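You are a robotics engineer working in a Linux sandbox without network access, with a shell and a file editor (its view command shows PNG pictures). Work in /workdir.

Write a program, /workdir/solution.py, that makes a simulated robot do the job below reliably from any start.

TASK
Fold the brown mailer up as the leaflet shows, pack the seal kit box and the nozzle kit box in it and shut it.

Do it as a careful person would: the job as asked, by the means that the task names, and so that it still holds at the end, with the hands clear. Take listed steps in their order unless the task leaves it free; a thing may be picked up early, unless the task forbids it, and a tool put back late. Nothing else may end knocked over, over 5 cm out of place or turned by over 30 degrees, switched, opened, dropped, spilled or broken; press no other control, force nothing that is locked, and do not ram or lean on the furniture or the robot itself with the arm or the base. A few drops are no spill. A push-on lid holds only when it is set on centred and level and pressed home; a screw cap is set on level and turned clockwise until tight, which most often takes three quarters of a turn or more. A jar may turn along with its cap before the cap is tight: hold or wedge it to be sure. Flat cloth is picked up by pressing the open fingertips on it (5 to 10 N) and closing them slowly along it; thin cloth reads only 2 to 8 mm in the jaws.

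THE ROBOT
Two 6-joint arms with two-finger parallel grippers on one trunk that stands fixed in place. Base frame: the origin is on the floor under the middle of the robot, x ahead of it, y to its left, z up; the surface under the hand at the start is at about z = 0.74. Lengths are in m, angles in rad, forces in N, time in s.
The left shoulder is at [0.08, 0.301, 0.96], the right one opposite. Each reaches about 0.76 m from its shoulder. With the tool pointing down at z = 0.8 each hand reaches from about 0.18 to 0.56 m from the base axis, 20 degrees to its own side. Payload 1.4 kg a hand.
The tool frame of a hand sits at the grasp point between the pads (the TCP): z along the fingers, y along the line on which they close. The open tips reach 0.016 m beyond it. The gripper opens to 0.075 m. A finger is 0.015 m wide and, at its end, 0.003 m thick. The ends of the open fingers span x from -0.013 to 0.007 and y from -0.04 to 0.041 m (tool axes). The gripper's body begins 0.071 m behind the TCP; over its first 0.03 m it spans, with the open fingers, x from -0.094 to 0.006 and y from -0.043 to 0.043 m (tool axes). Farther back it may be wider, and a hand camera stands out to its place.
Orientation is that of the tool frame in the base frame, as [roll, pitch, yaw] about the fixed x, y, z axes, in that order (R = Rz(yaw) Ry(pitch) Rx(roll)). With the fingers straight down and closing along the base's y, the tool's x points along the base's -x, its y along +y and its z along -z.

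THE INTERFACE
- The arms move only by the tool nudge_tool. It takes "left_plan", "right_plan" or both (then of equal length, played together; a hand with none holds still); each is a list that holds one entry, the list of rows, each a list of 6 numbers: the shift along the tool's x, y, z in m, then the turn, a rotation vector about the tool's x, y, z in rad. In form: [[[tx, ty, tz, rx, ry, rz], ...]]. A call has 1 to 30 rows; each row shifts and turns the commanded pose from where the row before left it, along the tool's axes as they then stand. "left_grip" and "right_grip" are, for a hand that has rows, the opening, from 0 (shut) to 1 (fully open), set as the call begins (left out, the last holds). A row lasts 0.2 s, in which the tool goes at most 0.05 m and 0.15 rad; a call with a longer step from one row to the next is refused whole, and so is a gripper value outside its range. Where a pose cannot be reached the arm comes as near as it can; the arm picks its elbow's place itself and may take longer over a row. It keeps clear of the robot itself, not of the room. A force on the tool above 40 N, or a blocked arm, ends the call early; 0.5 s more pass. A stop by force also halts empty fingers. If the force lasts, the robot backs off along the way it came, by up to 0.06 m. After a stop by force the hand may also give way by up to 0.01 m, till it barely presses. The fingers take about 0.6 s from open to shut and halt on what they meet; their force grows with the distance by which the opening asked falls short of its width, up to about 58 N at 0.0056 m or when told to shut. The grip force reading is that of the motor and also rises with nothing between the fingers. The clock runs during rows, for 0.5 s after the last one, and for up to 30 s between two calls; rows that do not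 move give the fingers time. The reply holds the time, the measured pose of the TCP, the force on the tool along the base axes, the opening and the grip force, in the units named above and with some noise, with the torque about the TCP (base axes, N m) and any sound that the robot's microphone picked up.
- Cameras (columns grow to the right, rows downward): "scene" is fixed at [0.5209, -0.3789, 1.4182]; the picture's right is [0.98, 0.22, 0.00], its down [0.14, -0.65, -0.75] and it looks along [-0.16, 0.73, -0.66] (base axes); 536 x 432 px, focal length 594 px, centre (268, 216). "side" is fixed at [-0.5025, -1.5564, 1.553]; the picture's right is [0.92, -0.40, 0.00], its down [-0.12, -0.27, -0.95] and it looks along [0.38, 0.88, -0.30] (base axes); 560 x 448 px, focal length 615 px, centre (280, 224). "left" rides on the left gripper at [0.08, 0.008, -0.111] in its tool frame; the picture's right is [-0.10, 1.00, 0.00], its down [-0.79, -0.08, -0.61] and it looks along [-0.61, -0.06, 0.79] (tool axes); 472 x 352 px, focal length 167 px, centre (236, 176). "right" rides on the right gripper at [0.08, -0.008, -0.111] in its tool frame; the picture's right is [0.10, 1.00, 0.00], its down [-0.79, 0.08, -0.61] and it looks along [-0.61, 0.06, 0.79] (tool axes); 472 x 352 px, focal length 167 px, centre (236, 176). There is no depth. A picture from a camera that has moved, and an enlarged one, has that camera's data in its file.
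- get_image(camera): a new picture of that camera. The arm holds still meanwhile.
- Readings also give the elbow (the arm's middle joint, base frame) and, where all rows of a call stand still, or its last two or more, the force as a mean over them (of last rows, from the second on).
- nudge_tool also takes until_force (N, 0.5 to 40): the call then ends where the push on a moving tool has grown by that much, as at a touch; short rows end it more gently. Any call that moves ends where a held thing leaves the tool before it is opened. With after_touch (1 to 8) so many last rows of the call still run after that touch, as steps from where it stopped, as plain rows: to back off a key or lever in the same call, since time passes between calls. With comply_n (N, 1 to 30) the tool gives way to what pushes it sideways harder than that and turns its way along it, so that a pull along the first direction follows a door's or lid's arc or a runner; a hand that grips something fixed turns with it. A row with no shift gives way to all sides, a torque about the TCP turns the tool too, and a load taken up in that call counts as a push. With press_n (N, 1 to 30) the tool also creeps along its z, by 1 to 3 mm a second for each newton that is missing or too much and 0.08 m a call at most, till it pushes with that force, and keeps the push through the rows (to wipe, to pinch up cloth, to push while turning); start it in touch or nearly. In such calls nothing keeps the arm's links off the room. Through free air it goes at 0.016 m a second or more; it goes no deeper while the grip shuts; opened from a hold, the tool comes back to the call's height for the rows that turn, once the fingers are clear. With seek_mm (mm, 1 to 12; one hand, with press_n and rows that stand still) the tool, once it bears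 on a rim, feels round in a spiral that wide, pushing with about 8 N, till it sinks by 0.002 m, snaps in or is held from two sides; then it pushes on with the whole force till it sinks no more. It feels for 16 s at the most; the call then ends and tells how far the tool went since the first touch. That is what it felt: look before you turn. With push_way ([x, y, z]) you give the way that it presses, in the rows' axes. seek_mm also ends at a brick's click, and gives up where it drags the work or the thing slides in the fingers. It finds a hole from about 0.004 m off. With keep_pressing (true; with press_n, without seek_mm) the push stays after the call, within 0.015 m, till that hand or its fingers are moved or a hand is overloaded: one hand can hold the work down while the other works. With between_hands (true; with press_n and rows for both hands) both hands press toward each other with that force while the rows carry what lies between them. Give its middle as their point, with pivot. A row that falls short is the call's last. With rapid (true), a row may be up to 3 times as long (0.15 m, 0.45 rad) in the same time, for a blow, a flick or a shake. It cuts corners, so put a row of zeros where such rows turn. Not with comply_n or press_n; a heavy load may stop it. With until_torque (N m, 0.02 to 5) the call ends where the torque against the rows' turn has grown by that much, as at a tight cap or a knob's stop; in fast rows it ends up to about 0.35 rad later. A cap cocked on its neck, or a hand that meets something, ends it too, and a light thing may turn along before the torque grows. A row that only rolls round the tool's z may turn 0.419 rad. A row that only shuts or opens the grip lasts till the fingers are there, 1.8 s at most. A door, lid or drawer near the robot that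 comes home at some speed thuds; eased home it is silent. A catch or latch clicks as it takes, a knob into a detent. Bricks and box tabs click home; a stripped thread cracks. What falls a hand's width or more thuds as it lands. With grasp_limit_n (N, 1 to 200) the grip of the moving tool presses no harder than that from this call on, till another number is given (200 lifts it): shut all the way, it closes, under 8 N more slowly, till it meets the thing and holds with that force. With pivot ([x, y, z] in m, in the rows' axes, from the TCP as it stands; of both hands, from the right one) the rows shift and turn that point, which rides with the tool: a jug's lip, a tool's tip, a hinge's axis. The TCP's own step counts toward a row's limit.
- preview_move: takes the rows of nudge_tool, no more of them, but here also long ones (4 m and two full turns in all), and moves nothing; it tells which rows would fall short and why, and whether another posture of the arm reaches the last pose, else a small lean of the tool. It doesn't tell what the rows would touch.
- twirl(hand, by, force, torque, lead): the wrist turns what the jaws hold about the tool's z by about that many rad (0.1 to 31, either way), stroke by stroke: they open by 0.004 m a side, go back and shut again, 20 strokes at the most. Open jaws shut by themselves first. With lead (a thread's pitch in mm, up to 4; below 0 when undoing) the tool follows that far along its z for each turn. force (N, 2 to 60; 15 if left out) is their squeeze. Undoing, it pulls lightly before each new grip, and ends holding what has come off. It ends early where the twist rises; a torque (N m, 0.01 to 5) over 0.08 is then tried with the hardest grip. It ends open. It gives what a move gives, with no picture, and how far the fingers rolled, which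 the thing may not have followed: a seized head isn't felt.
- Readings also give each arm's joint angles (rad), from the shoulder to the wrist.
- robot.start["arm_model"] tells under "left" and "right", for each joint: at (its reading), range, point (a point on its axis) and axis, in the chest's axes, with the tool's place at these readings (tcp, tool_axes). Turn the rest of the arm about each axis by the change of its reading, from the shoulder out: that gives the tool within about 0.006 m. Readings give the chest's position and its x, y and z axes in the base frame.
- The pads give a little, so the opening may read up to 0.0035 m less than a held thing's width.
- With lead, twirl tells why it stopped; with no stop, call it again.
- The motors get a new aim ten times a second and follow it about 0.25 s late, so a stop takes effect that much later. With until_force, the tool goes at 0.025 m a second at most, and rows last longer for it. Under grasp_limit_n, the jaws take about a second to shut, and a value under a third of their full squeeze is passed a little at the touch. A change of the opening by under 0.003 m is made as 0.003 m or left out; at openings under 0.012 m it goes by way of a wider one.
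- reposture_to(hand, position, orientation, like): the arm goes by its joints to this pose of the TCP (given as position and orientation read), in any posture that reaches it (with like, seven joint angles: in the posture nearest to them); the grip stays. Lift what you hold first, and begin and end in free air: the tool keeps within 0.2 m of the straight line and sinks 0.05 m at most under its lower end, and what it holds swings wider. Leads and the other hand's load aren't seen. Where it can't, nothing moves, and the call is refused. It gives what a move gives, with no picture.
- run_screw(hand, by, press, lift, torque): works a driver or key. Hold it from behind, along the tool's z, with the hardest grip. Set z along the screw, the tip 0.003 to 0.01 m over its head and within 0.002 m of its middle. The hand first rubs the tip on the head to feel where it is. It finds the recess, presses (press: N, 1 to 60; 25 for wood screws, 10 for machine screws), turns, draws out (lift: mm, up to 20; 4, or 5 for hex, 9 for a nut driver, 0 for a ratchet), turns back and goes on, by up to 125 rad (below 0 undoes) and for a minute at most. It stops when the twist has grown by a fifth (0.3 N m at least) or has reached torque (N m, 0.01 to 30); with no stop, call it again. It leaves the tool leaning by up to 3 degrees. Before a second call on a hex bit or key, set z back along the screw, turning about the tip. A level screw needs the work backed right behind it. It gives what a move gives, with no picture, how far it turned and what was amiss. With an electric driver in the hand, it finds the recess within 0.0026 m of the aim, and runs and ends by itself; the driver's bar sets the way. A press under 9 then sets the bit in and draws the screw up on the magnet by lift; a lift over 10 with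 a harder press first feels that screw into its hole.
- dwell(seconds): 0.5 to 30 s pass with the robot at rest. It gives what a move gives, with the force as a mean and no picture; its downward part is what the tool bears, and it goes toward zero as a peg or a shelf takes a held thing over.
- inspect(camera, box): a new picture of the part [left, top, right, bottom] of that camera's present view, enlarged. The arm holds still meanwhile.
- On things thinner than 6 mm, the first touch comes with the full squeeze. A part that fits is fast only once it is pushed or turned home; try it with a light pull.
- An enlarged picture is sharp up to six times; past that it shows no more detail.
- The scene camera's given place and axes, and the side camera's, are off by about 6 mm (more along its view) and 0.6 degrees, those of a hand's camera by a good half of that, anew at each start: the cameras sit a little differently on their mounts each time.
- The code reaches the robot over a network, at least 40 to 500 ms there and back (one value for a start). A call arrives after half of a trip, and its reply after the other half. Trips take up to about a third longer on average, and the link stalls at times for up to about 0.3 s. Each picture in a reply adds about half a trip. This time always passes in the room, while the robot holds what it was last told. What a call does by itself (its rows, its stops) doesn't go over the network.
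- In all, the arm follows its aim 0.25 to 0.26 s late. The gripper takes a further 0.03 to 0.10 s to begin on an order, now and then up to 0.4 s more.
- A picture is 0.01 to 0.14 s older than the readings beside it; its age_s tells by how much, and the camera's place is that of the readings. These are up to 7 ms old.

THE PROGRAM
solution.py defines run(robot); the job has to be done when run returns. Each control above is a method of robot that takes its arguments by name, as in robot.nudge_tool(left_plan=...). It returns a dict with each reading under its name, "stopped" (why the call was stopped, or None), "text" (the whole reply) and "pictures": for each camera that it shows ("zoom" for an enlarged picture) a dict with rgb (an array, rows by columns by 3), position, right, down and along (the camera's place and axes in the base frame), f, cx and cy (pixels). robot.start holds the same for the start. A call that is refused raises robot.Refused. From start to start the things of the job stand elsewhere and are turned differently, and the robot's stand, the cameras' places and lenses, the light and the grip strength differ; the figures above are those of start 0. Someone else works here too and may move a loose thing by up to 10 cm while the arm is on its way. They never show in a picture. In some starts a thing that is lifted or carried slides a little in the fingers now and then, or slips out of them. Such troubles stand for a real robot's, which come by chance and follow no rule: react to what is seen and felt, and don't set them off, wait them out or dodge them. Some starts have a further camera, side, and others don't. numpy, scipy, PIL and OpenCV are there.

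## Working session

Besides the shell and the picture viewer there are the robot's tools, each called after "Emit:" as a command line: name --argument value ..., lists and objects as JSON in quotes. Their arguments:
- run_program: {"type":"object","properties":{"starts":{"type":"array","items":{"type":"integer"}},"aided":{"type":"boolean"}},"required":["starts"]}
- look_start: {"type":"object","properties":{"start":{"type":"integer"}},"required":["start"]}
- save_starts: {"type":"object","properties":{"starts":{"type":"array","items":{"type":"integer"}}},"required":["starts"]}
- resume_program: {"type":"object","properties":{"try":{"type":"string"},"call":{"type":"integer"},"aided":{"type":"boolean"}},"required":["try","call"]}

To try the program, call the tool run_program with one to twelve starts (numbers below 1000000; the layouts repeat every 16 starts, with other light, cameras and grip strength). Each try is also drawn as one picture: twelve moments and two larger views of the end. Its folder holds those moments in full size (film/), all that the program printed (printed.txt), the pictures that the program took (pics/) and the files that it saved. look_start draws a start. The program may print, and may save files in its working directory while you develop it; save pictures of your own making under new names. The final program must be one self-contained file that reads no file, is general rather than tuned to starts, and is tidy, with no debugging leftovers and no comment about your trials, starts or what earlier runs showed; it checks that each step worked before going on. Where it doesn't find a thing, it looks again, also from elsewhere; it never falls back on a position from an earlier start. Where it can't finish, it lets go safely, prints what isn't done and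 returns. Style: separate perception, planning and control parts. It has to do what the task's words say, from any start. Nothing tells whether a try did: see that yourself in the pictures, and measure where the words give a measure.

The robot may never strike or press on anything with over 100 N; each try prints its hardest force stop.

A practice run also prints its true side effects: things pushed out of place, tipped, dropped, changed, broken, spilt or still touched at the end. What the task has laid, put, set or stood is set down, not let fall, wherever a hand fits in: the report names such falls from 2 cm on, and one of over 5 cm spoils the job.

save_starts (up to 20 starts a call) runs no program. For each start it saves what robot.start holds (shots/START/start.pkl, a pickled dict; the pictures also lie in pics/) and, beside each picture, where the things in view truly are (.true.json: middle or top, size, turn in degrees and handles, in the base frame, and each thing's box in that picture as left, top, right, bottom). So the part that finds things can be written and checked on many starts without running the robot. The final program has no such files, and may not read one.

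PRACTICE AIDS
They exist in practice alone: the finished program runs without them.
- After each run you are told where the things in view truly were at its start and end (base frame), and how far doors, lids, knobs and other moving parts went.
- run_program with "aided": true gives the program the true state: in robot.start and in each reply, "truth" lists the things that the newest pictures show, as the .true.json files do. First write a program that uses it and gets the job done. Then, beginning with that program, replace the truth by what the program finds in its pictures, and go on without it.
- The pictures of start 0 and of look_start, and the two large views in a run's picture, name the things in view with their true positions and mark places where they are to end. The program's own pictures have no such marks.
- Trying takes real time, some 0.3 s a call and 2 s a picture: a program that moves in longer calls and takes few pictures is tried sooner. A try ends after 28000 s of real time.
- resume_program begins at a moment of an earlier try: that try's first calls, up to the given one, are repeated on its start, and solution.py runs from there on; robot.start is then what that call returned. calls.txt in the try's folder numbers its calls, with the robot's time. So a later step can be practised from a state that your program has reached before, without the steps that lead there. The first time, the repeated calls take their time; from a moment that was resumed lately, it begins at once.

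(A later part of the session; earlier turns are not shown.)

```bash
cd /workdir && cat > w/fl3.py <<'E'
import pickle,numpy as np
R=pickle.load(open('w/fl2.pkl','rb'))
scores={'old':lambda f,i:f[2]*f[3]+15*(i==0),'met':lambda f,i:f[4]+15*(i==0),'met-':lambda f,i:1.5*f[4]-.5*f[5]+15*(i==0),'met--':lambda f,i:2*f[4]-f[5]+15*(i==0),'met5':lambda f,i:f[4]+5*(i==0)}
for name,sc in scores.items():
    bad=[];err=[]
    for f,n,g,t,fits in R:
        if g[0]>60: continue
        b=max(range(len(fits)),key=lambda i:sc(fits[i],i)); e=np.subtract(fits[b][:2],t); err.append(e)
        if abs(e[0])>6 or abs(e[1])>12: bad.append(f"{f[5:-4]} g{g[0]:.0f},{g[1]:.0f} t{t[0]:.0f},{t[1]:.0f} s{fits[b][0]:.0f},{fits[b][1]:.0f} ag{fits[b][2]:.2f}")
    print(name,len(err),len(bad),np.median(np.abs(err),0).round(1)); 
    if name in('met','met-','old'): print('   '+'\n   '.join(bad))
print('true losses')
for f,n,g,t,fits in R:
    if g[0]<60 and (t[1]<g[1]-20): print(f[5:-4],np.round(g),np.round(t),[tuple(int(v) for v in np.array(x)[[0,1,4,5]]) for x in fits])
print('ends')
for f,n,g,t,fits in R:
    if g[0]>60: print(f[5:-4],np.round(t),[(int(x[0]),int(x[1]),round(float(x[2]),2),int(x[3]),int(x[4])) for x in fits])
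E
python3 w/fl3.py
```

```text
old 194 48 [1.6 2.2]
   095_start86/look74 g35,122 t63,62 s50,144 ag0.84
   095_start86/look75 g45,122 t68,56 s60,142 ag0.79
   095_start86/look76 g55,122 t74,52 s69,137 ag0.84
   097_start86/look75 g46,124 t47,126 s47,144 ag0.97
   099_start86/look76 g40,112 t49,2 s48,70 ag0.88
   099_start86/look77 g36,134 t59,15 s40,115 ag0.40
   099_start86/look78 g38,115 t42,4 s40,94 ag0.56
   099_start86/look79 g41,119 t53,-18 s54,78 ag0.88
   099_start86/look80 g44,124 t56,-21 s56,76 ag0.86
   099_start86/look81 g47,124 t56,-19 s56,125 ag0.81
   099_start86/look82 g55,124 t63,-17 s63,56 ag0.86
   099_start86/look85 g40,112 t51,1 s51,73 ag0.91
   099_start86/look86 g40,112 t41,-1 s40,89 ag0.92
   100_start86/look75 g19,103 t17,9 s22,-9 ag0.88
   100_start86/look78 g19,103 t17,9 s22,-8 ag0.84
   101_start86/look77 g20,115 t54,72 s54,12 ag0.87
   101_start86/look78 g23,119 t49,50 s44,79 ag0.28
   101_start86/look85 g19,103 t35,60 s36,74 ag0.90
   101_start86/look86 g20,115 t55,54 s7,137 ag0.17
   101_start86/look87 g23,119 t45,36 s48,54 ag0.28
   101_start86/look88 g35,124 t51,36 s24,111 ag0.19
   101_start86/look89 g47,124 t56,36 s35,107 ag0.11
   101_start86/look90 g55,124 t62,36 s41,104 ag0.14
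   102_start86/look84 g35,124 t6,64 s7,117 ag0.95
   102_start86/look91 g47,124 t46,123 s47,141 ag0.94
   102_start86/look92 g55,124 t54,122 s88,86 ag0.93
   103_start86/look78 g8,118 t12,110 s11,138 ag0.82
   103_start86/look79 g20,120 t27,111 s28,135 ag0.88
   104_start101/look58 g2,106 t8,103 s2,32 ag0.83
   104_start101/look59 g4,116 t7,114 s2,42 ag0.85
   104_start101/look62 g35,120 t35,119 s37,95 ag0.88
   104_start101/look63 g35,120 t34,132 s37,84 ag0.88
   104_start107/look63 g20,120 t17,124 s21,140 ag0.96
   104_start110/look61 g2,106 t8,102 s1,67 ag0.88
   104_start96/look97 g35,120 t26,127 s28,105 ag0.89
   104_start96/look98 g35,120 t24,133 s27,109 ag0.89
   104_start97/look74 g35,120 t30,125 s32,93 ag0.96
   104_start97/look75 g35,120 t13,68 s15,129 ag0.96
   104_start97/look90 g35,120 t30,125 s32,112 ag0.96
   105_start115/look79 g20,120 t15,128 s17,115 ag0.96
   105_start116/look53 g20,120 t14,128 s16,114 ag0.95
   105_start118/look69 g2,106 t6,104 s4,21 ag0.94
   105_start118/look70 g2,106 t7,44 s7,11 ag0.94
   105_start118/look72 g2,106 t8,99 s8,9 ag0.93
   105_start118/look73 g2,106 t7,44 s8,13 ag0.93
   105_start118/look79 g35,120 t24,128 s27,31 ag0.92
   105_start118/look80 g35,120 t10,71 s12,114 ag0.89
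   105_start126/look62 g4,116 t8,113 s1,117 ag0.66
met 194 40 [1.6 2.2]
   095_start86/look74 g35,122 t63,62 s50,144 ag0.84
   095_start86/look75 g45,122 t68,56 s60,142 ag0.79
   095_start86/look76 g55,122 t74,52 s69,137 ag0.84
   097_start86/look75 g46,124 t47,126 s47,144 ag0.97
   099_start86/look76 g40,112 t49,2 s48,70 ag0.88
   099_start86/look77 g36,134 t59,15 s40,115 ag0.40
   099_start86/look78 g38,115 t42,4 s40,94 ag0.56
   099_start86/look79 g41,119 t53,-18 s54,96 ag0.83
   099_start86/look80 g44,124 t56,-21 s55,125 ag0.82
   099_start86/look81 g47,124 t56,-19 s56,125 ag0.81
   099_start86/look82 g55,124 t63,-17 s63,139 ag0.82
   099_start86/look85 g40,112 t51,1 s51,73 ag0.91
   099_start86/look86 g40,112 t41,-1 s40,89 ag0.92
   100_start86/look75 g19,103 t17,9 s22,110 ag0.80
   100_start86/look78 g19,103 t17,9 s22,109 ag0.76
   101_start86/look77 g20,115 t54,72 s54,12 ag0.87
   101_start86/look78 g23,119 t49,50 s44,64 ag0.34
   101_start86/look86 g20,115 t55,54 s6,158 ag0.17
   101_start86/look87 g23,119 t45,36 s48,54 ag0.28
   101_start86/look88 g35,124 t51,36 s24,111 ag0.19
   101_start86/look89 g47,124 t56,36 s64,33 ag0.17
   101_start86/look90 g55,124 t62,36 s41,104 ag0.14
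   102_start86/look91 g47,124 t46,123 s47,141 ag0.94
   102_start86/look92 g55,124 t54,122 s55,141 ag0.92
   103_start86/look78 g8,118 t12,110 s11,138 ag0.82
   103_start86/look79 g20,120 t27,111 s28,135 ag0.88
   104_start101/look62 g35,120 t35,119 s37,95 ag0.88
   104_start101/look63 g35,120 t34,132 s36,92 ag0.85
   104_start107/look63 g20,120 t17,124 s21,140 ag0.96
   104_start110/look61 g2,106 t8,102 s1,107 ag0.85
   104_start96/look97 g35,120 t26,127 s28,105 ag0.89
   104_start97/look74 g35,120 t30,125 s32,93 ag0.96
   104_start97/look75 g35,120 t13,68 s15,129 ag0.96
   104_start97/look90 g35,120 t30,125 s32,112 ag0.96
   105_start115/look79 g20,120 t15,128 s17,115 ag0.96
   105_start116/look53 g20,120 t14,128 s16,114 ag0.95
   105_start118/look70 g2,106 t7,44 s7,121 ag0.80
   105_start118/look73 g2,106 t7,44 s8,13 ag0.93
   105_start118/look79 g35,120 t24,128 s26,109 ag0.89
   105_start126/look62 g4,116 t8,113 s1,117 ag0.66
met- 194 40 [1.6 2.2]
   095_start86/look74 g35,122 t63,62 s50,144 ag0.84
   095_start86/look75 g45,122 t68,56 s60,142 ag0.79
   095_start86/look76 g55,122 t74,52 s69,137 ag0.84
   097_start86/look75 g46,124 t47,126 s47,144 ag0.97
   099_start86/look76 g40,112 t49,2 s48,70 ag0.88
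   099_start86/look77 g36,134 t59,15 s54,51 ag0.30
   099_start86/look78 g38,115 t42,4 s40,94 ag0.56
   099_start86/look79 g41,119 t53,-18 s54,96 ag0.83
   099_start86/look80 g44,124 t56,-21 s55,125 ag0.82
   099_start86/look81 g47,124 t56,-19 s56,125 ag0.81
   099_start86/look82 g55,124 t63,-17 s63,139 ag0.82
   099_start86/look85 g40,112 t51,1 s51,73 ag0.91
   099_start86/look86 g40,112 t41,-1 s40,89 ag0.92
   100_start86/look75 g19,103 t17,9 s22,-9 ag0.88
   100_start86/look78 g19,103 t17,9 s22,-8 ag0.84
   101_start86/look77 g20,115 t54,72 s54,12 ag0.87
   101_start86/look78 g23,119 t49,50 s44,64 ag0.34
   101_start86/look86 g20,115 t55,54 s6,158 ag0.17
   101_start86/look87 g23,119 t45,36 s48,54 ag0.28
   101_start86/look88 g35,124 t51,36 s24,111 ag0.19
   101_start86/look89 g47,124 t56,36 s64,33 ag0.17
   101_start86/look90 g55,124 t62,36 s41,104 ag0.14
   102_start86/look91 g47,124 t46,123 s47,141 ag0.94
   102_start86/look92 g55,124 t54,122 s55,141 ag0.92
   103_start86/look78 g8,118 t12,110 s11,138 ag0.82
   103_start86/look79 g20,120 t27,111 s28,135 ag0.88
   104_start101/look62 g35,120 t35,119 s37,95 ag0.88
   104_start101/look63 g35,120 t34,132 s36,92 ag0.85
   104_start107/look63 g20,120 t17,124 s21,140 ag0.96
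   104_start110/look61 g2,106 t8,102 s1,107 ag0.85
   104_start96/look97 g35,120 t26,127 s28,105 ag0.89
   104_start97/look74 g35,120 t30,125 s32,93 ag0.96
   104_start97/look75 g35,120 t13,68 s15,129 ag0.96
   104_start97/look90 g35,120 t30,125 s32,112 ag0.96
   105_start115/look79 g20,120 t15,128 s17,115 ag0.96
   105_start116/look53 g20,120 t14,128 s16,114 ag0.95
   105_start118/look70 g2,106 t7,44 s7,11 ag0.94
   105_start118/look73 g2,106 t7,44 s8,13 ag0.93
   105_start118/look79 g35,120 t24,128 s26,109 ag0.89
   105_start126/look62 g4,116 t8,113 s1,117 ag0.66
met-- 194 41 [1.6 2.2]
met5 194 39 [1.6 2.2]
true losses
095_start86/look72 [ 20. 114.] [29. 94.] [(30, 92, 568, 581)]
095_start86/look73 [ 25. 122.] [35. 92.] [(36, 91, 534, 554)]
095_start86/look74 [ 35. 122.] [63. 62.] [(50, 144, 435, 558)]
095_start86/look75 [ 45. 122.] [68. 56.] [(59, 142, 434, 583)]
095_start86/look76 [ 55. 122.] [74. 52.] [(69, 136, 494, 614)]
099_start86/look76 [ 40 112] [49.  2.] [(38, 85, 287, 331), (48, 69, 365, 400)]
099_start86/look77 [ 36 134] [59. 15.] [(40, 115, 136, 384), (53, 51, 142, 320)]
099_start86/look78 [ 38 115] [42.  4.] [(39, 94, 184, 343), (50, 67, 112, 322)]
099_start86/look79 [ 41 119] [ 53. -18.] [(53, 95, 351, 396), (53, 78, 360, 393)]
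099_start86/look80 [ 44 124] [ 56. -21.] [(55, 124, 378, 429), (56, 75, 351, 388)]
099_start86/look81 [ 47 124] [ 56. -19.] [(55, 124, 379, 432), (56, 71, 348, 390)]
099_start86/look82 [ 55 124] [ 63. -17.] [(62, 139, 368, 417), (63, 56, 352, 390)]
099_start86/look85 [ 40 112] [51.  1.] [(33, 94, 284, 340), (51, 72, 368, 391)]
099_start86/look86 [ 40 112] [41. -1.] [(40, 88, 329, 352), (37, 9, 323, 348), (35, 82, 313, 346), (23, 130, 301, 387)]
100_start86/look74 [ 19 103] [39.  9.] [(39, 118, 504, 573), (40, 68, 460, 519), (40, 6, 533, 562), (26, 139, 409, 546)]
100_start86/look75 [ 19 103] [17.  9.] [(21, 110, 432, 549), (21, -9, 443, 523), (10, 16, 405, 552), (21, 31, 427, 539)]
100_start86/look77 [ 19 103] [39.  9.] [(40, 118, 490, 569), (39, 90, 479, 520), (40, 7, 536, 558), (30, 154, 399, 539)]
100_start86/look78 [ 19 103] [17.  9.] [(22, 109, 401, 535), (22, -7, 412, 517), (11, 17, 386, 542), (21, 30, 389, 535)]
100_start86/look80 [ 19 103] [39.  9.] [(38, 116, 464, 535), (38, 88, 444, 490), (39, 8, 488, 515), (26, 155, 358, 502)]
100_start86/look81 [ 19 103] [16.  9.] [(16, 119, 415, 528), (17, -5, 449, 536), (17, 9, 473, 543), (16, 31, 429, 544)]
101_start86/look75 [ 20 115] [35. 84.] [(34, 82, 515, 527), (34, 81, 513, 526), (35, 33, 472, 518), (34, 155, 501, 556)]
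101_start86/look76 [ 20 115] [36. 82.] [(35, 80, 523, 539), (35, 78, 524, 541), (36, 36, 491, 542), (27, 148, 431, 565)]
101_start86/look77 [ 20 115] [54. 72.] [(35, 116, 155, 483), (53, 11, 418, 479), (40, -8, 171, 473), (28, 136, 178, 499)]
101_start86/look78 [ 23 119] [49. 50.] [(43, 79, 206, 500), (43, 63, 230, 491), (43, 27, 203, 515), (38, 96, 199, 501)]
101_start86/look79 [ 35 124] [54. 41.] [(50, 96, 434, 505), (57, 38, 458, 503), (50, 28, 437, 516), (50, 130, 453, 560)]
101_start86/look80 [ 35 124] [18. 36.] [(19, 104, 461, 560), (19, -7, 465, 528), (19, 36, 483, 535), (19, 71, 457, 551)]
101_start86/look83 [ 19 103] [35. 65.] [(35, 69, 421, 448), (35, 68, 419, 450), (34, 49, 414, 469), (26, 112, 353, 507)]
101_start86/look84 [ 19 103] [35. 62.] [(35, 68, 469, 506), (34, 64, 481, 512), (34, 56, 476, 521), (29, 115, 416, 565)]
101_start86/look85 [ 19 103] [35. 60.] [(35, 73, 437, 488), (34, 60, 455, 497), (35, 47, 446, 503), (29, 115, 416, 537)]
101_start86/look86 [ 20 115] [55. 54.] [(7, 137, 114, 516), (29, 42, 130, 569), (11, 9, 108, 488), (6, 158, 137, 531)]
101_start86/look87 [ 23 119] [45. 36.] [(7, 92, 97, 549), (47, 53, 176, 461), (9, -10, 90, 510), (1, 141, 94, 543)]
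101_start86/look88 [ 35 124] [51. 36.] [(23, 111, 144, 505), (58, 57, 82, 420), (19, -2, 156, 511), (15, 139, 134, 508)]
101_start86/look89 [ 47 124] [56. 36.] [(35, 106, 86, 589), (60, 60, 74, 495), (64, 32, 133, 492), (26, 124, 123, 645)]
101_start86/look90 [ 55 124] [62. 36.] [(40, 104, 194, 639), (71, 43, 113, 498), (68, 21, 147, 505), (33, 135, 169, 691)]
102_start86/look84 [ 35 124] [ 6. 64.] [(6, 117, 453, 498), (7, 41, 429, 480), (7, 60, 482, 512), (7, 60, 482, 512)]
102_start86/look93 [ 55 124] [16. 70.] [(36, 114, 419, 611), (17, 28, 570, 653), (17, 54, 599, 674), (17, 68, 635, 679)]
102_start86/look95 [  2 106] [16. 80.] [(17, 78, 470, 490), (17, 78, 440, 494), (17, 29, 428, 476)]
102_start86/look96 [  2 106] [16. 70.] [(16, 68, 463, 482), (16, 27, 424, 471), (16, 28, 402, 449), (16, 68, 463, 481)]
104_start97/look75 [ 35 120] [13. 68.] [(14, 128, 456, 547), (31, 10, 339, 444), (15, 26, 411, 481), (16, 50, 408, 492)]
105_start118/look70 [  2 106] [ 7. 44.] [(7, 121, 430, 548), (7, 1, 415, 476), (7, 11, 430, 472), (7, 26, 420, 472)]
105_start118/look73 [  2 106] [ 7. 44.] [(7, 116, 442, 546), (8, 0, 442, 506), (8, 13, 466, 504), (8, 43, 461, 501)]
105_start118/look80 [ 35 120] [10. 71.] [(11, 114, 433, 502), (11, -10, 394, 433), (11, -10, 395, 432), (12, 68, 454, 503)]
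ends
095_start86/look77 [82. 51.] [(82, 127, 0.85, 338, 528)]
095_start86/look78 [83. 50.] [(83, 129, 0.86, 359, 559)]
095_start86/look79 [82. 39.] [(82, 83, 0.91, 319, 460)]
095_start86/look80 [82. 39.] [(56, 82, 0.83, 251, 402)]
097_start86/look77 [91. 88.] [(99, 76, 0.99, 380, 535), (39, 4, 0.86, 329, 461), (63, 88, 0.87, 300, 391)]
098_start86/look71 [56.  8.] [(56, 54, 0.91, 307, 433), (56, 7, 0.99, 340, 499), (56, 38, 0.9, 300, 433)]
099_start86/look71 [56.  7.] [(56, 56, 0.91, 308, 431), (56, 6, 0.99, 341, 500), (56, 26, 0.91, 307, 440)]
099_start86/look83 [55. -7.] [(56, 80, 0.88, 225, 356), (46, 42, 0.94, 195, 304), (45, 76, 0.93, 196, 304)]
100_start86/look71 [56.  7.] [(56, 54, 0.91, 307, 434), (56, 6, 0.98, 336, 494), (56, 6, 0.98, 336, 494), (57, 32, 0.91, 300, 430)]
101_start86/look71 [54. 12.] [(55, 53, 0.91, 308, 436), (55, 10, 0.97, 335, 494), (55, 10, 0.97, 336, 495), (46, 45, 0.87, 304, 467)]
101_start86/look91 [32. 27.] [(77, 70, 0.16, 48, 57), (38, -16, 0.23, 66, 117), (68, 50, 0.12, 34, 54), (32, 42, 0.13, 37, 84)]
102_start86/look71 [54. 11.] [(55, 54, 0.91, 305, 435), (55, 9, 0.98, 339, 500), (55, 9, 0.98, 341, 502), (46, 43, 0.87, 307, 467)]
103_start86/look71 [54. 12.] [(55, 52, 0.91, 303, 432), (55, 11, 0.97, 334, 490), (55, 11, 0.97, 334, 488), (45, 53, 0.87, 300, 460)]
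103_start86/look82 [91. 88.] [(118, 88, 0.94, 362, 501), (55, 1, 0.85, 333, 472), (68, 13, 0.85, 296, 449), (55, 69, 0.89, 332, 467)]
104_start101/look64 [91. 88.] [(92, 105, 0.92, 264, 397), (62, -11, 0.84, 243, 350), (58, 6, 0.85, 272, 370), (58, 61, 0.84, 239, 322)]
104_start102/look72 [91. 88.] [(98, 87, 0.98, 309, 468), (46, -10, 0.83, 233, 431), (45, -2, 0.83, 231, 410), (33, 55, 0.82, 270, 417)]
104_start103/look66 [91. 88.] [(113, 73, 1.0, 316, 467), (53, -12, 0.85, 259, 388), (50, 8, 0.82, 231, 351), (50, 88, 0.85, 231, 347)]
104_start104/look68 [91. 88.] [(112, 88, 0.9, 326, 464), (47, 1, 0.77, 296, 441), (46, 5, 0.78, 300, 443), (66, 84, 0.8, 284, 405)]
104_start107/look65 [91. 88.] [(86, 88, 0.96, 394, 558), (42, -19, 0.89, 304, 441), (53, 12, 0.85, 287, 431), (79, 81, 0.77, 295, 463)]
104_start109/look77 [92. 88.] [(103, 86, 0.97, 342, 483), (55, 1, 0.87, 303, 437), (55, 17, 0.85, 303, 436), (54, 86, 0.88, 310, 435)]
104_start110/look66 [92. 88.] [(112, 88, 0.95, 258, 329), (55, 3, 0.73, 216, 257), (55, 16, 0.72, 218, 260), (55, 78, 0.78, 209, 249)]
104_start111/look74 [91. 88.] [(119, 88, 0.91, 264, 389), (54, 9, 0.82, 230, 346), (53, 13, 0.82, 228, 354), (53, 85, 0.83, 250, 363)]
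104_start96/look100 [91. 88.] [(123, 88, 0.91, 311, 444), (51, 12, 0.86, 241, 342), (51, 12, 0.86, 239, 339), (47, 37, 0.85, 273, 373)]
104_start97/look83 [13. 79.] [(74, 94, 0.73, 155, 176), (39, -10, 0.22, 46, 85), (38, 19, 0.18, 43, 81), (12, 76, 0.97, 209, 312)]
104_start97/look91 [92. 88.] [(119, 88, 0.96, 346, 439), (58, 5, 0.84, 315, 384), (70, 11, 0.84, 272, 360), (58, 77, 0.88, 309, 359)]
105_start112/look96 [91. 88.] [(112, 82, 0.94, 265, 378), (56, -14, 0.89, 201, 292), (47, 32, 0.84, 201, 265), (42, 31, 0.86, 239, 310)]
105_start115/look81 [  8. 120.] [(84, 76, 0.11, 27, 37), (37, -12, 0.13, 32, 72), (34, 45, 0.12, 34, 79), (27, 83, 0.14, 39, 98)]
105_start116/look55 [91. 88.] [(113, 88, 0.99, 274, 372), (49, 5, 0.93, 218, 299), (43, 23, 0.92, 266, 343), (55, 84, 0.89, 201, 263)]
105_start117/look69 [92. 88.] [(117, 88, 0.96, 366, 492), (55, 1, 0.87, 351, 499), (69, 11, 0.87, 311, 472), (65, 72, 0.9, 306, 438)]
105_start118/look89 [91. 88.] [(107, 88, 0.99, 358, 487), (51, 3, 0.85, 312, 413), (71, 5, 0.89, 314, 402), (62, 82, 0.87, 274, 363)]
105_start121/look64 [91. 88.] [(101, 86, 0.97, 321, 436), (51, 7, 0.83, 288, 379), (51, 9, 0.83, 288, 379), (63, 73, 0.82, 237, 318)]
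105_start122/look63 [92. 88.] [(89, 100, 0.96, 390, 531), (40, -7, 0.86, 339, 475), (38, 14, 0.86, 327, 466), (33, 43, 0.84, 316, 458)]
105_start124/look82 [92. 88.] [(86, 90, 0.83, 438, 536), (38, -16, 0.87, 384, 472), (39, 14, 0.83, 363, 451), (33, 88, 0.78, 323, 410)]
105_start126/look66 [92. 88.] [(89, 88, 0.93, 299, 387), (37, -14, 0.83, 254, 369), (40, 20, 0.84, 260, 368), (30, 54, 0.83, 235, 345)]
105_start127/look72 [92. 88.] [(103, 88, 0.94, 307, 511), (81, 23, 0.78, 268, 486), (81, 42, 0.73, 268, 486), (81, 78, 0.74, 268, 494)]
```

```bash
cd /workdir && ls runs/105_start126/film | tail -4; sed -n 175,231p p/h_control.py; sed -n 1,250p p/f_plan.py
```

```text
08_1419s.png
09_1593s.png
10_1798s.png
11_2025s.png
            self.grip(hand, opening, rest=2)
        through, arrive = router(opening).route(solve(hand, self.last[hand].tool), solve(hand, goal))
        self.move({hand: thin_out(list(through), 25, 7)}, step=25)
        self.settle(hand)
        if len(arrive) > 1:
            self.move({hand: [Way(tool) for tool in arrive[1:]]}, step=10)


def thin_out(tools, step, swing):
    """Ways through just as many of the poses as keep them within a row of each other."""
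    kept = [tools[0]]
    for before, tool in zip(tools, tools[1:]):
        if max(np.divide(apart(kept[-1], tool), (step, swing))) >= 1 and kept[-1] is not before:
            kept.append(before)
    return [Way(tool) for tool in kept + [tools[-1]]]


def picture_pose(picture):
    u, _, v = np.linalg.svd(np.c_[picture["right"], picture["down"], picture["along"]])
    return pose(np.multiply(picture["position"], 1000), u @ v)


class Eyes:
    """Takes pictures, and knows where the cameras truly are."""

    def __init__(self, arms):
        self.arms, self.lenses = arms, arms.robot.start["pictures"]
        self.scene_camera, self.casts = picture_pose(self.lenses["scene"]), {name: Cast() for name in self.lenses}

    def camera(self, name):
        return self.arms.models[name].camera(self.arms.joints(name)) if name in HANDS else self.scene_camera

    def facing(self, points):
        """The cameras that have most of these points in their picture."""
        local = apply(inverse(self.scene_camera), points)
        lens = self.lenses["scene"]
        shares = {"scene": (np.abs(local[:, :2] / local[:, 2:]) * lens["f"] < (lens["cx"], lens["cy"])).all(1).mean()}
        shares.update({hand: in_sight(self.camera(hand), points, self.arms.opening(hand)) for hand in HANDS})
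        return [name for name, share in shares.items() if share > .5]

    def view(self, name, points=None, spread=None):
        """A camera's picture, enlarged round these points if they fill little of it."""
        lens, box = self.lenses[name], None
        if points is not None:
            size, local = vec(*lens["rgb"].shape[1::-1]), apply(inverse(self.camera(name)), points)
            pixels = np.clip((lens["cx"], lens["cy"]) + lens["f"] * local[:, :2] / np.maximum(local[:, 2:], 1), 0, size)
            half = size * max((np.ptp(pixels, axis=0) / size).max() / 2 + 30 * lens["f"] / np.abs(local[:, 2]).mean() / size[1], .09)
            if half[0] < .42 * size[0]:
                middle = np.clip((pixels.min(0) + pixels.max(0)) / 2, half, size - half)
                box = np.rint(np.r_[middle - half, middle + half]).astype(int).tolist()
        if box:
            picture = self.arms.call("inspect", camera=name, box=box)["pictures"]["zoom"]
        else:
            picture = self.arms.call("get_image", camera=name)["pictures"][name]
        return View(picture, self.camera(name), spread or ((1, .2) if name in HANDS else (.3, .02)), self.casts[name])


# ======================================================================================
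# Planning: what is where, and clear ways for the arms
# ======================================================================================

class Ground:
    """A map of the table's plane: where the table is, and how high whatever stands round the work place may be."""
    CELL = 10
    CELLS = map_cells(CELL)

    def __init__(self, heights, table):
        self.heights, self.table = heights, table
        self.tops = np.full(heights.shape, -1000.0)
        for cells, drop in ((1, 0), (2, 15), (3, 40)):
            spread = cv2.dilate(heights, cv2.getStructuringElement(cv2.MORPH_ELLIPSE, (2 * cells + 1,) * 2))
            self.tops = np.maximum(self.tops, np.where(spread > 0, TABLE_Z + spread - drop, -1000))

    @classmethod
    def within(cls, points, margin=0.0):
        """The cells within the hull of these points."""
        sides = ConvexHull(points[:, :2]).equations
        return (cls.CELLS @ sides[:, :2].T + sides[:, 2] <= margin).all(-1)

    @classmethod
    def around(cls, seen, bare, ceilings):
        """Only the bare table and the gap between it and the robot are free. The broader a thing, the higher it may be."""
        regions, _ = ndimage.label(bare)
        bare = regions == np.bincount(regions[bare]).argmax()
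        table = cls.within(cls.CELLS[bare & seen], -cls.CELL)
        gap = cls.within(np.vstack([cls.CELLS[bare], block((-200, -560), (TRUNK_FRONT + 60, 560))])) & ~table
        gap &= ndimage.binary_propagation(cls.CELLS[..., 0] < TRUNK_FRONT, mask=gap & ~bare) | bare
        depth = ndimage.distance_transform_edt(~(bare | gap)) * cls.CELL
        return cls(np.where(depth > 0, np.clip(3.5 * (depth - cls.CELL), 30, ceilings), 0), table | bare & seen)

    @lru_cache(8)
    def with_blocks(self, blocks):
        """The map with these things on it, each given by its corners."""
        heights = self.heights
        for corners in map(np.array, blocks):
            heights = np.maximum(heights, self.within(corners) * (corners[:, 2].max() - TABLE_Z))
        return Ground(heights, self.table)

    @cached_property
    def room(self):
        """How far each cell is from the nearest thing."""
        return (ndimage.distance_transform_edt(self.heights == 0) - ndimage.distance_transform_edt(self.heights > 0) - .5) * self.CELL

    @cached_property
    def support(self):
        """How far each cell is within the table's edge."""
        return (ndimage.distance_transform_edt(self.table) - ndimage.distance_transform_edt(~self.table)) * self.CELL

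    def at(self, values, points):
        cells = np.rint((points[..., :2] - self.CELLS[0, 0]) / self.CELL).astype(int)
        return values.ravel()[np.ravel_multi_index((cells[..., 0], cells[..., 1]), values.shape, "clip")]

    def clearance(self, points):
        return (points[..., 2] - self.at(self.tops, points)).min(-1)


def blocks(*things):
    """Things, each given by points on it, as a key for the map that has them on it."""
    return tuple(tuple(map(tuple, points[ConvexHull(points).vertices].round())) for points in things)


@dataclass
class Scene:
    """The mailer's pose and crease angles, the kit boxes that are not yet in it, and the bare surroundings."""
    mailer: np.ndarray
    angles: dict
    bare: Ground
    kits: list = field(default_factory=list)
    failures: list = field(default_factory=list)        # hands, each with a pose from which the present step has failed

    @property
    def ground(self):
        return self.bare.with_blocks(blocks(*(kit.outline for kit in self.kits)))

    def points(self):
        return apply(self.mailer, card_points(self.angles))

    def without(self, kit):
        return replace(self, kits=[other for other in self.kits if other is not kit])


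def carry_length(a, b):
    """One measure for how far apart two poses are."""
    distance, angle = apart(a, b)
    return np.hypot(distance, 3 * angle)


def above_trunk(points):
    return np.maximum(points[..., 0] - TRUNK_FRONT, points[..., 2] - TRUNK_TOP).min(-1) - 20


def beside_columns(points):
    """The room between these points and the columns that carry the shoulders."""
    return np.hypot(points[..., 0] - SHOULDER["left"][0], np.abs(points[..., 1]) - SHOULDER["left"][1]).min(-1) - 95


def room_clearance(parts, ground, wary=0):
    """Room left between an arm and the table, the things on it and the robot's own trunk, columns and mast."""
    fingers, palm, wrist, forearm = parts_points(parts[:2]), *(parts_points([part]) for part in parts[2:])
    every, hand = np.concatenate([fingers, palm, wrist, forearm], -2), np.concatenate([fingers, palm], -2)
    return np.min([above_trunk(every) - wary, beside_columns(hand), np.hypot(every[..., 0], every[..., 1]).min(-1) - 70,
                   every[..., fingers.shape[-2]:, 2].min(-1) - TABLE_Z - 4, ground.clearance(every)], 0)


def arm_gap(parts, other, touching=True):
    """Room left between an arm and the points of the other one, beyond what the robot insists on and, if asked, between the hands."""
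    hand, told_hand, arm = other
    gaps = [parts_distance(parts[3:], told_hand) - 32, parts_distance(parts[:3], arm) - 32, parts_distance(parts[3:], arm) - 50]
    return np.min(gaps + ([parts_distance(parts[:2], hand) - 12, parts_distance(parts[2:3], hand) - 22] if touching else []), 0)


class Router:
    """Finds ways through free air for one arm while everything else stands still."""
    ROOM = 12

    def __init__(self, hand, opening, scene, other_arm, load=None, wary=0):
        """`wary` is the further room to leave to the robot's own body and other arm."""
        self.hand, self.opening, self.ground, self.other_arm = hand, opening, scene.ground, other_arm
        self.card, self.load, self.wary = scene.points(), load, wary
        self.random = np.random.default_rng(wary)

    def clearance(self, q, stride=3):
        parts = arm_parts(self.hand, q, self.opening)
        room = [parts_distance(parts, self.card[::stride]) - BOARD / 2, room_clearance(parts, self.ground, self.wary) + 8,
                arm_gap(parts, self.other_arm) + 8 - self.wary, place_of(parts[2][1])[..., 2] - TABLE_Z,
                np.where(joint_margin(q) > .05, np.inf, -100)]
        if self.load:
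            solid, grip = self.load
            places = parts[2][1] @ grip
            points = apply(places, solid.points)
            room += [solid.distance(places, self.card[::stride]), self.ground.clearance(points),
                     points[..., 2].min(-1) - TABLE_Z]
        return np.min(room, 0)

    def way_out(self, q, bends=2):
        """Corner points of the way from a tight place into free air that keeps the most room, in few straight pieces."""
        tool, steps = forward(self.hand, q), np.arange(0, 160, 6.0)
        here = self.clearance(q[None], 1)[0]
        if here > self.ROOM + 3:
            return [q]
        ways = vec(*[(0, 0, -1)] + [way for way in itertools.product((0, 1, -1), (0, 1, -1), (-3, -1.2, -.3)) if any(way[:2])])
        ways = np.vstack([unit(ways) @ tool[:3, :3].T, Z])
        paths = solve(self.hand, pose(ways[:, None] * steps[:, None]) @ tool)
        room = np.array([self.clearance(path, 1) for path in paths])
        least = np.minimum.accumulate(np.c_[room[:, 1], room[:, 1:]], 1)
        score = np.minimum(least - here, 2) - .004 * steps - .1 * np.linalg.norm(ways - ways[0], axis=1)[:, None]
        usable = least > min(here - 1.5, 3)
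        done = usable & (room > self.ROOM + 3)
        if done.any():
            return [q, paths.reshape(-1, 6)[np.where(done, score, -np.inf).argmax()]]
        usable[:, :2] = False
        if not bends or not usable.any():
            raise Trouble(f"the {self.hand} hand has no clear way in or out")
        return [q] + self.way_out(paths.reshape(-1, 6)[np.where(usable, score + room + .05 * steps, -np.inf).argmax()], bends - 1)

    @staticmethod
    def line(a, b):
        return np.linspace(a, b, int(np.abs((b - a) * (5, 5, 4, 3, 2.5, 1.2)).sum() * 6) + 2)

    def free(self, a, b):
        return self.clearance(self.line(a, b)).min() > self.ROOM

    def connect(self, start, goal):
        """Corner points of a way between two postures, found by growing a tree from each."""
        if self.free(start, goal):
            return [start, goal]
        trees = [[(start, None)], [(goal, None)]]
        for attempt in range(1200):
            aim = start + self.random.random() * (goal - start) + self.random.normal(0, .25 + attempt / 1500, 6)
            ends = []
            for tree in trees[::1 if attempt % 2 else -1]:
                near = min(tree, key=lambda node: np.abs(node[0] - aim).sum())
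                line = self.line(near[0], aim)
                reached = np.argmin(np.r_[self.clearance(line)[1:] > self.ROOM, False])
                if not reached:
                    break
                tree.append((line[reached], near))
                ends.append(line[reached])
                aim = ends[0]
            if len(ends) == 2 and np.allclose(*ends):
                return self.shorten(self.branch(trees[0][-1])[::-1] + self.branch(trees[1][-1])[1:])
        raise Trouble(f"the {self.hand} arm has no clear way")

    @staticmethod
    def branch(node):
        return [node[0]] + (Router.branch(node[1]) if node[1] else [])

    def shorten(self, corners):
        for _ in range(3):
            points = [p for a, b in zip(corners, corners[1:]) for p in np.linspace(a, b, 3, endpoint=False)] + corners[-1:]
            corners, at = points[:1], 0
            while at < len(points) - 1:
                at = next((k for k in range(len(points) - 1, at + 1, -1) if self.free(points[at], points[k])), at + 1)
                corners.append(points[at])
        return corners

    def route(self, start, goal):
        """Hand poses for the way through free air, and for the way in to the goal."""
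        leave, arrive = self.way_out(start), self.way_out(goal)[::-1]
        corners = self.connect(leave[-1], arrive[0])
        through = leave + [q for a, b in zip(corners, corners[1:]) for q in self.line(a, b)[1:]]
        return forward(self.hand, np.array(through)), forward(self.hand, np.array(arrive))


# ======================================================================================
# Planning: choosing among ways to make a stroke
# ======================================================================================

@dataclass
class Strokes:
    """Candidates for one stroke of a hand, in the mailer's frame. Axis 0 counts candidates, axis 1 stations.

    `states` are the crease angles at each station. The fingertips may touch the panels in `touched`,
    and the whole fingers those in `held`. `press` is the most that the hand pushes down.
    """
    tools: np.ndarray
    openings: np.ndarray
    states: list
    cost: np.ndarray
    touched: tuple = ()
    held: tuple = ()
    notes: dict = field(default_factory=dict)
    press: float = 0

    def __post_init__(self):
        self.openings = np.broadcast_to(self.openings, self.tools.shape[:2]).astype(float)
        self.cost = np.broadcast_to(self.cost, len(self.tools)).astype(float)

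    def __len__(self):
        return len(self.tools)

    def __getitem__(self, which):
        return replace(self, tools=self.tools[which], openings=self.openings[which], cost=self.cost[which],
                       notes={name: values[which] for name, values in self.notes.items()})

    def keep(self, room, least, enough, weight):
        """Drops the candidates with too little room and charges the others for what they lack."""
        return replace(self, cost=self.cost + weight * (1 - np.minimum(room / enough, 1)) ** 2)[room >= least]

    def __add__(self, other):
        def both(a, b):
            return np.concatenate([a, b])
        return replace(self, tools=both(self.tools, other.tools), openings=both(self.openings, other.openings),
                       cost=both(self.cost, other.cost), notes={name: both(self.notes[name], other.notes[name]) for name in self.notes})

    def best(self, count):
        return self[np.argsort(self.cost)[:count]]
```

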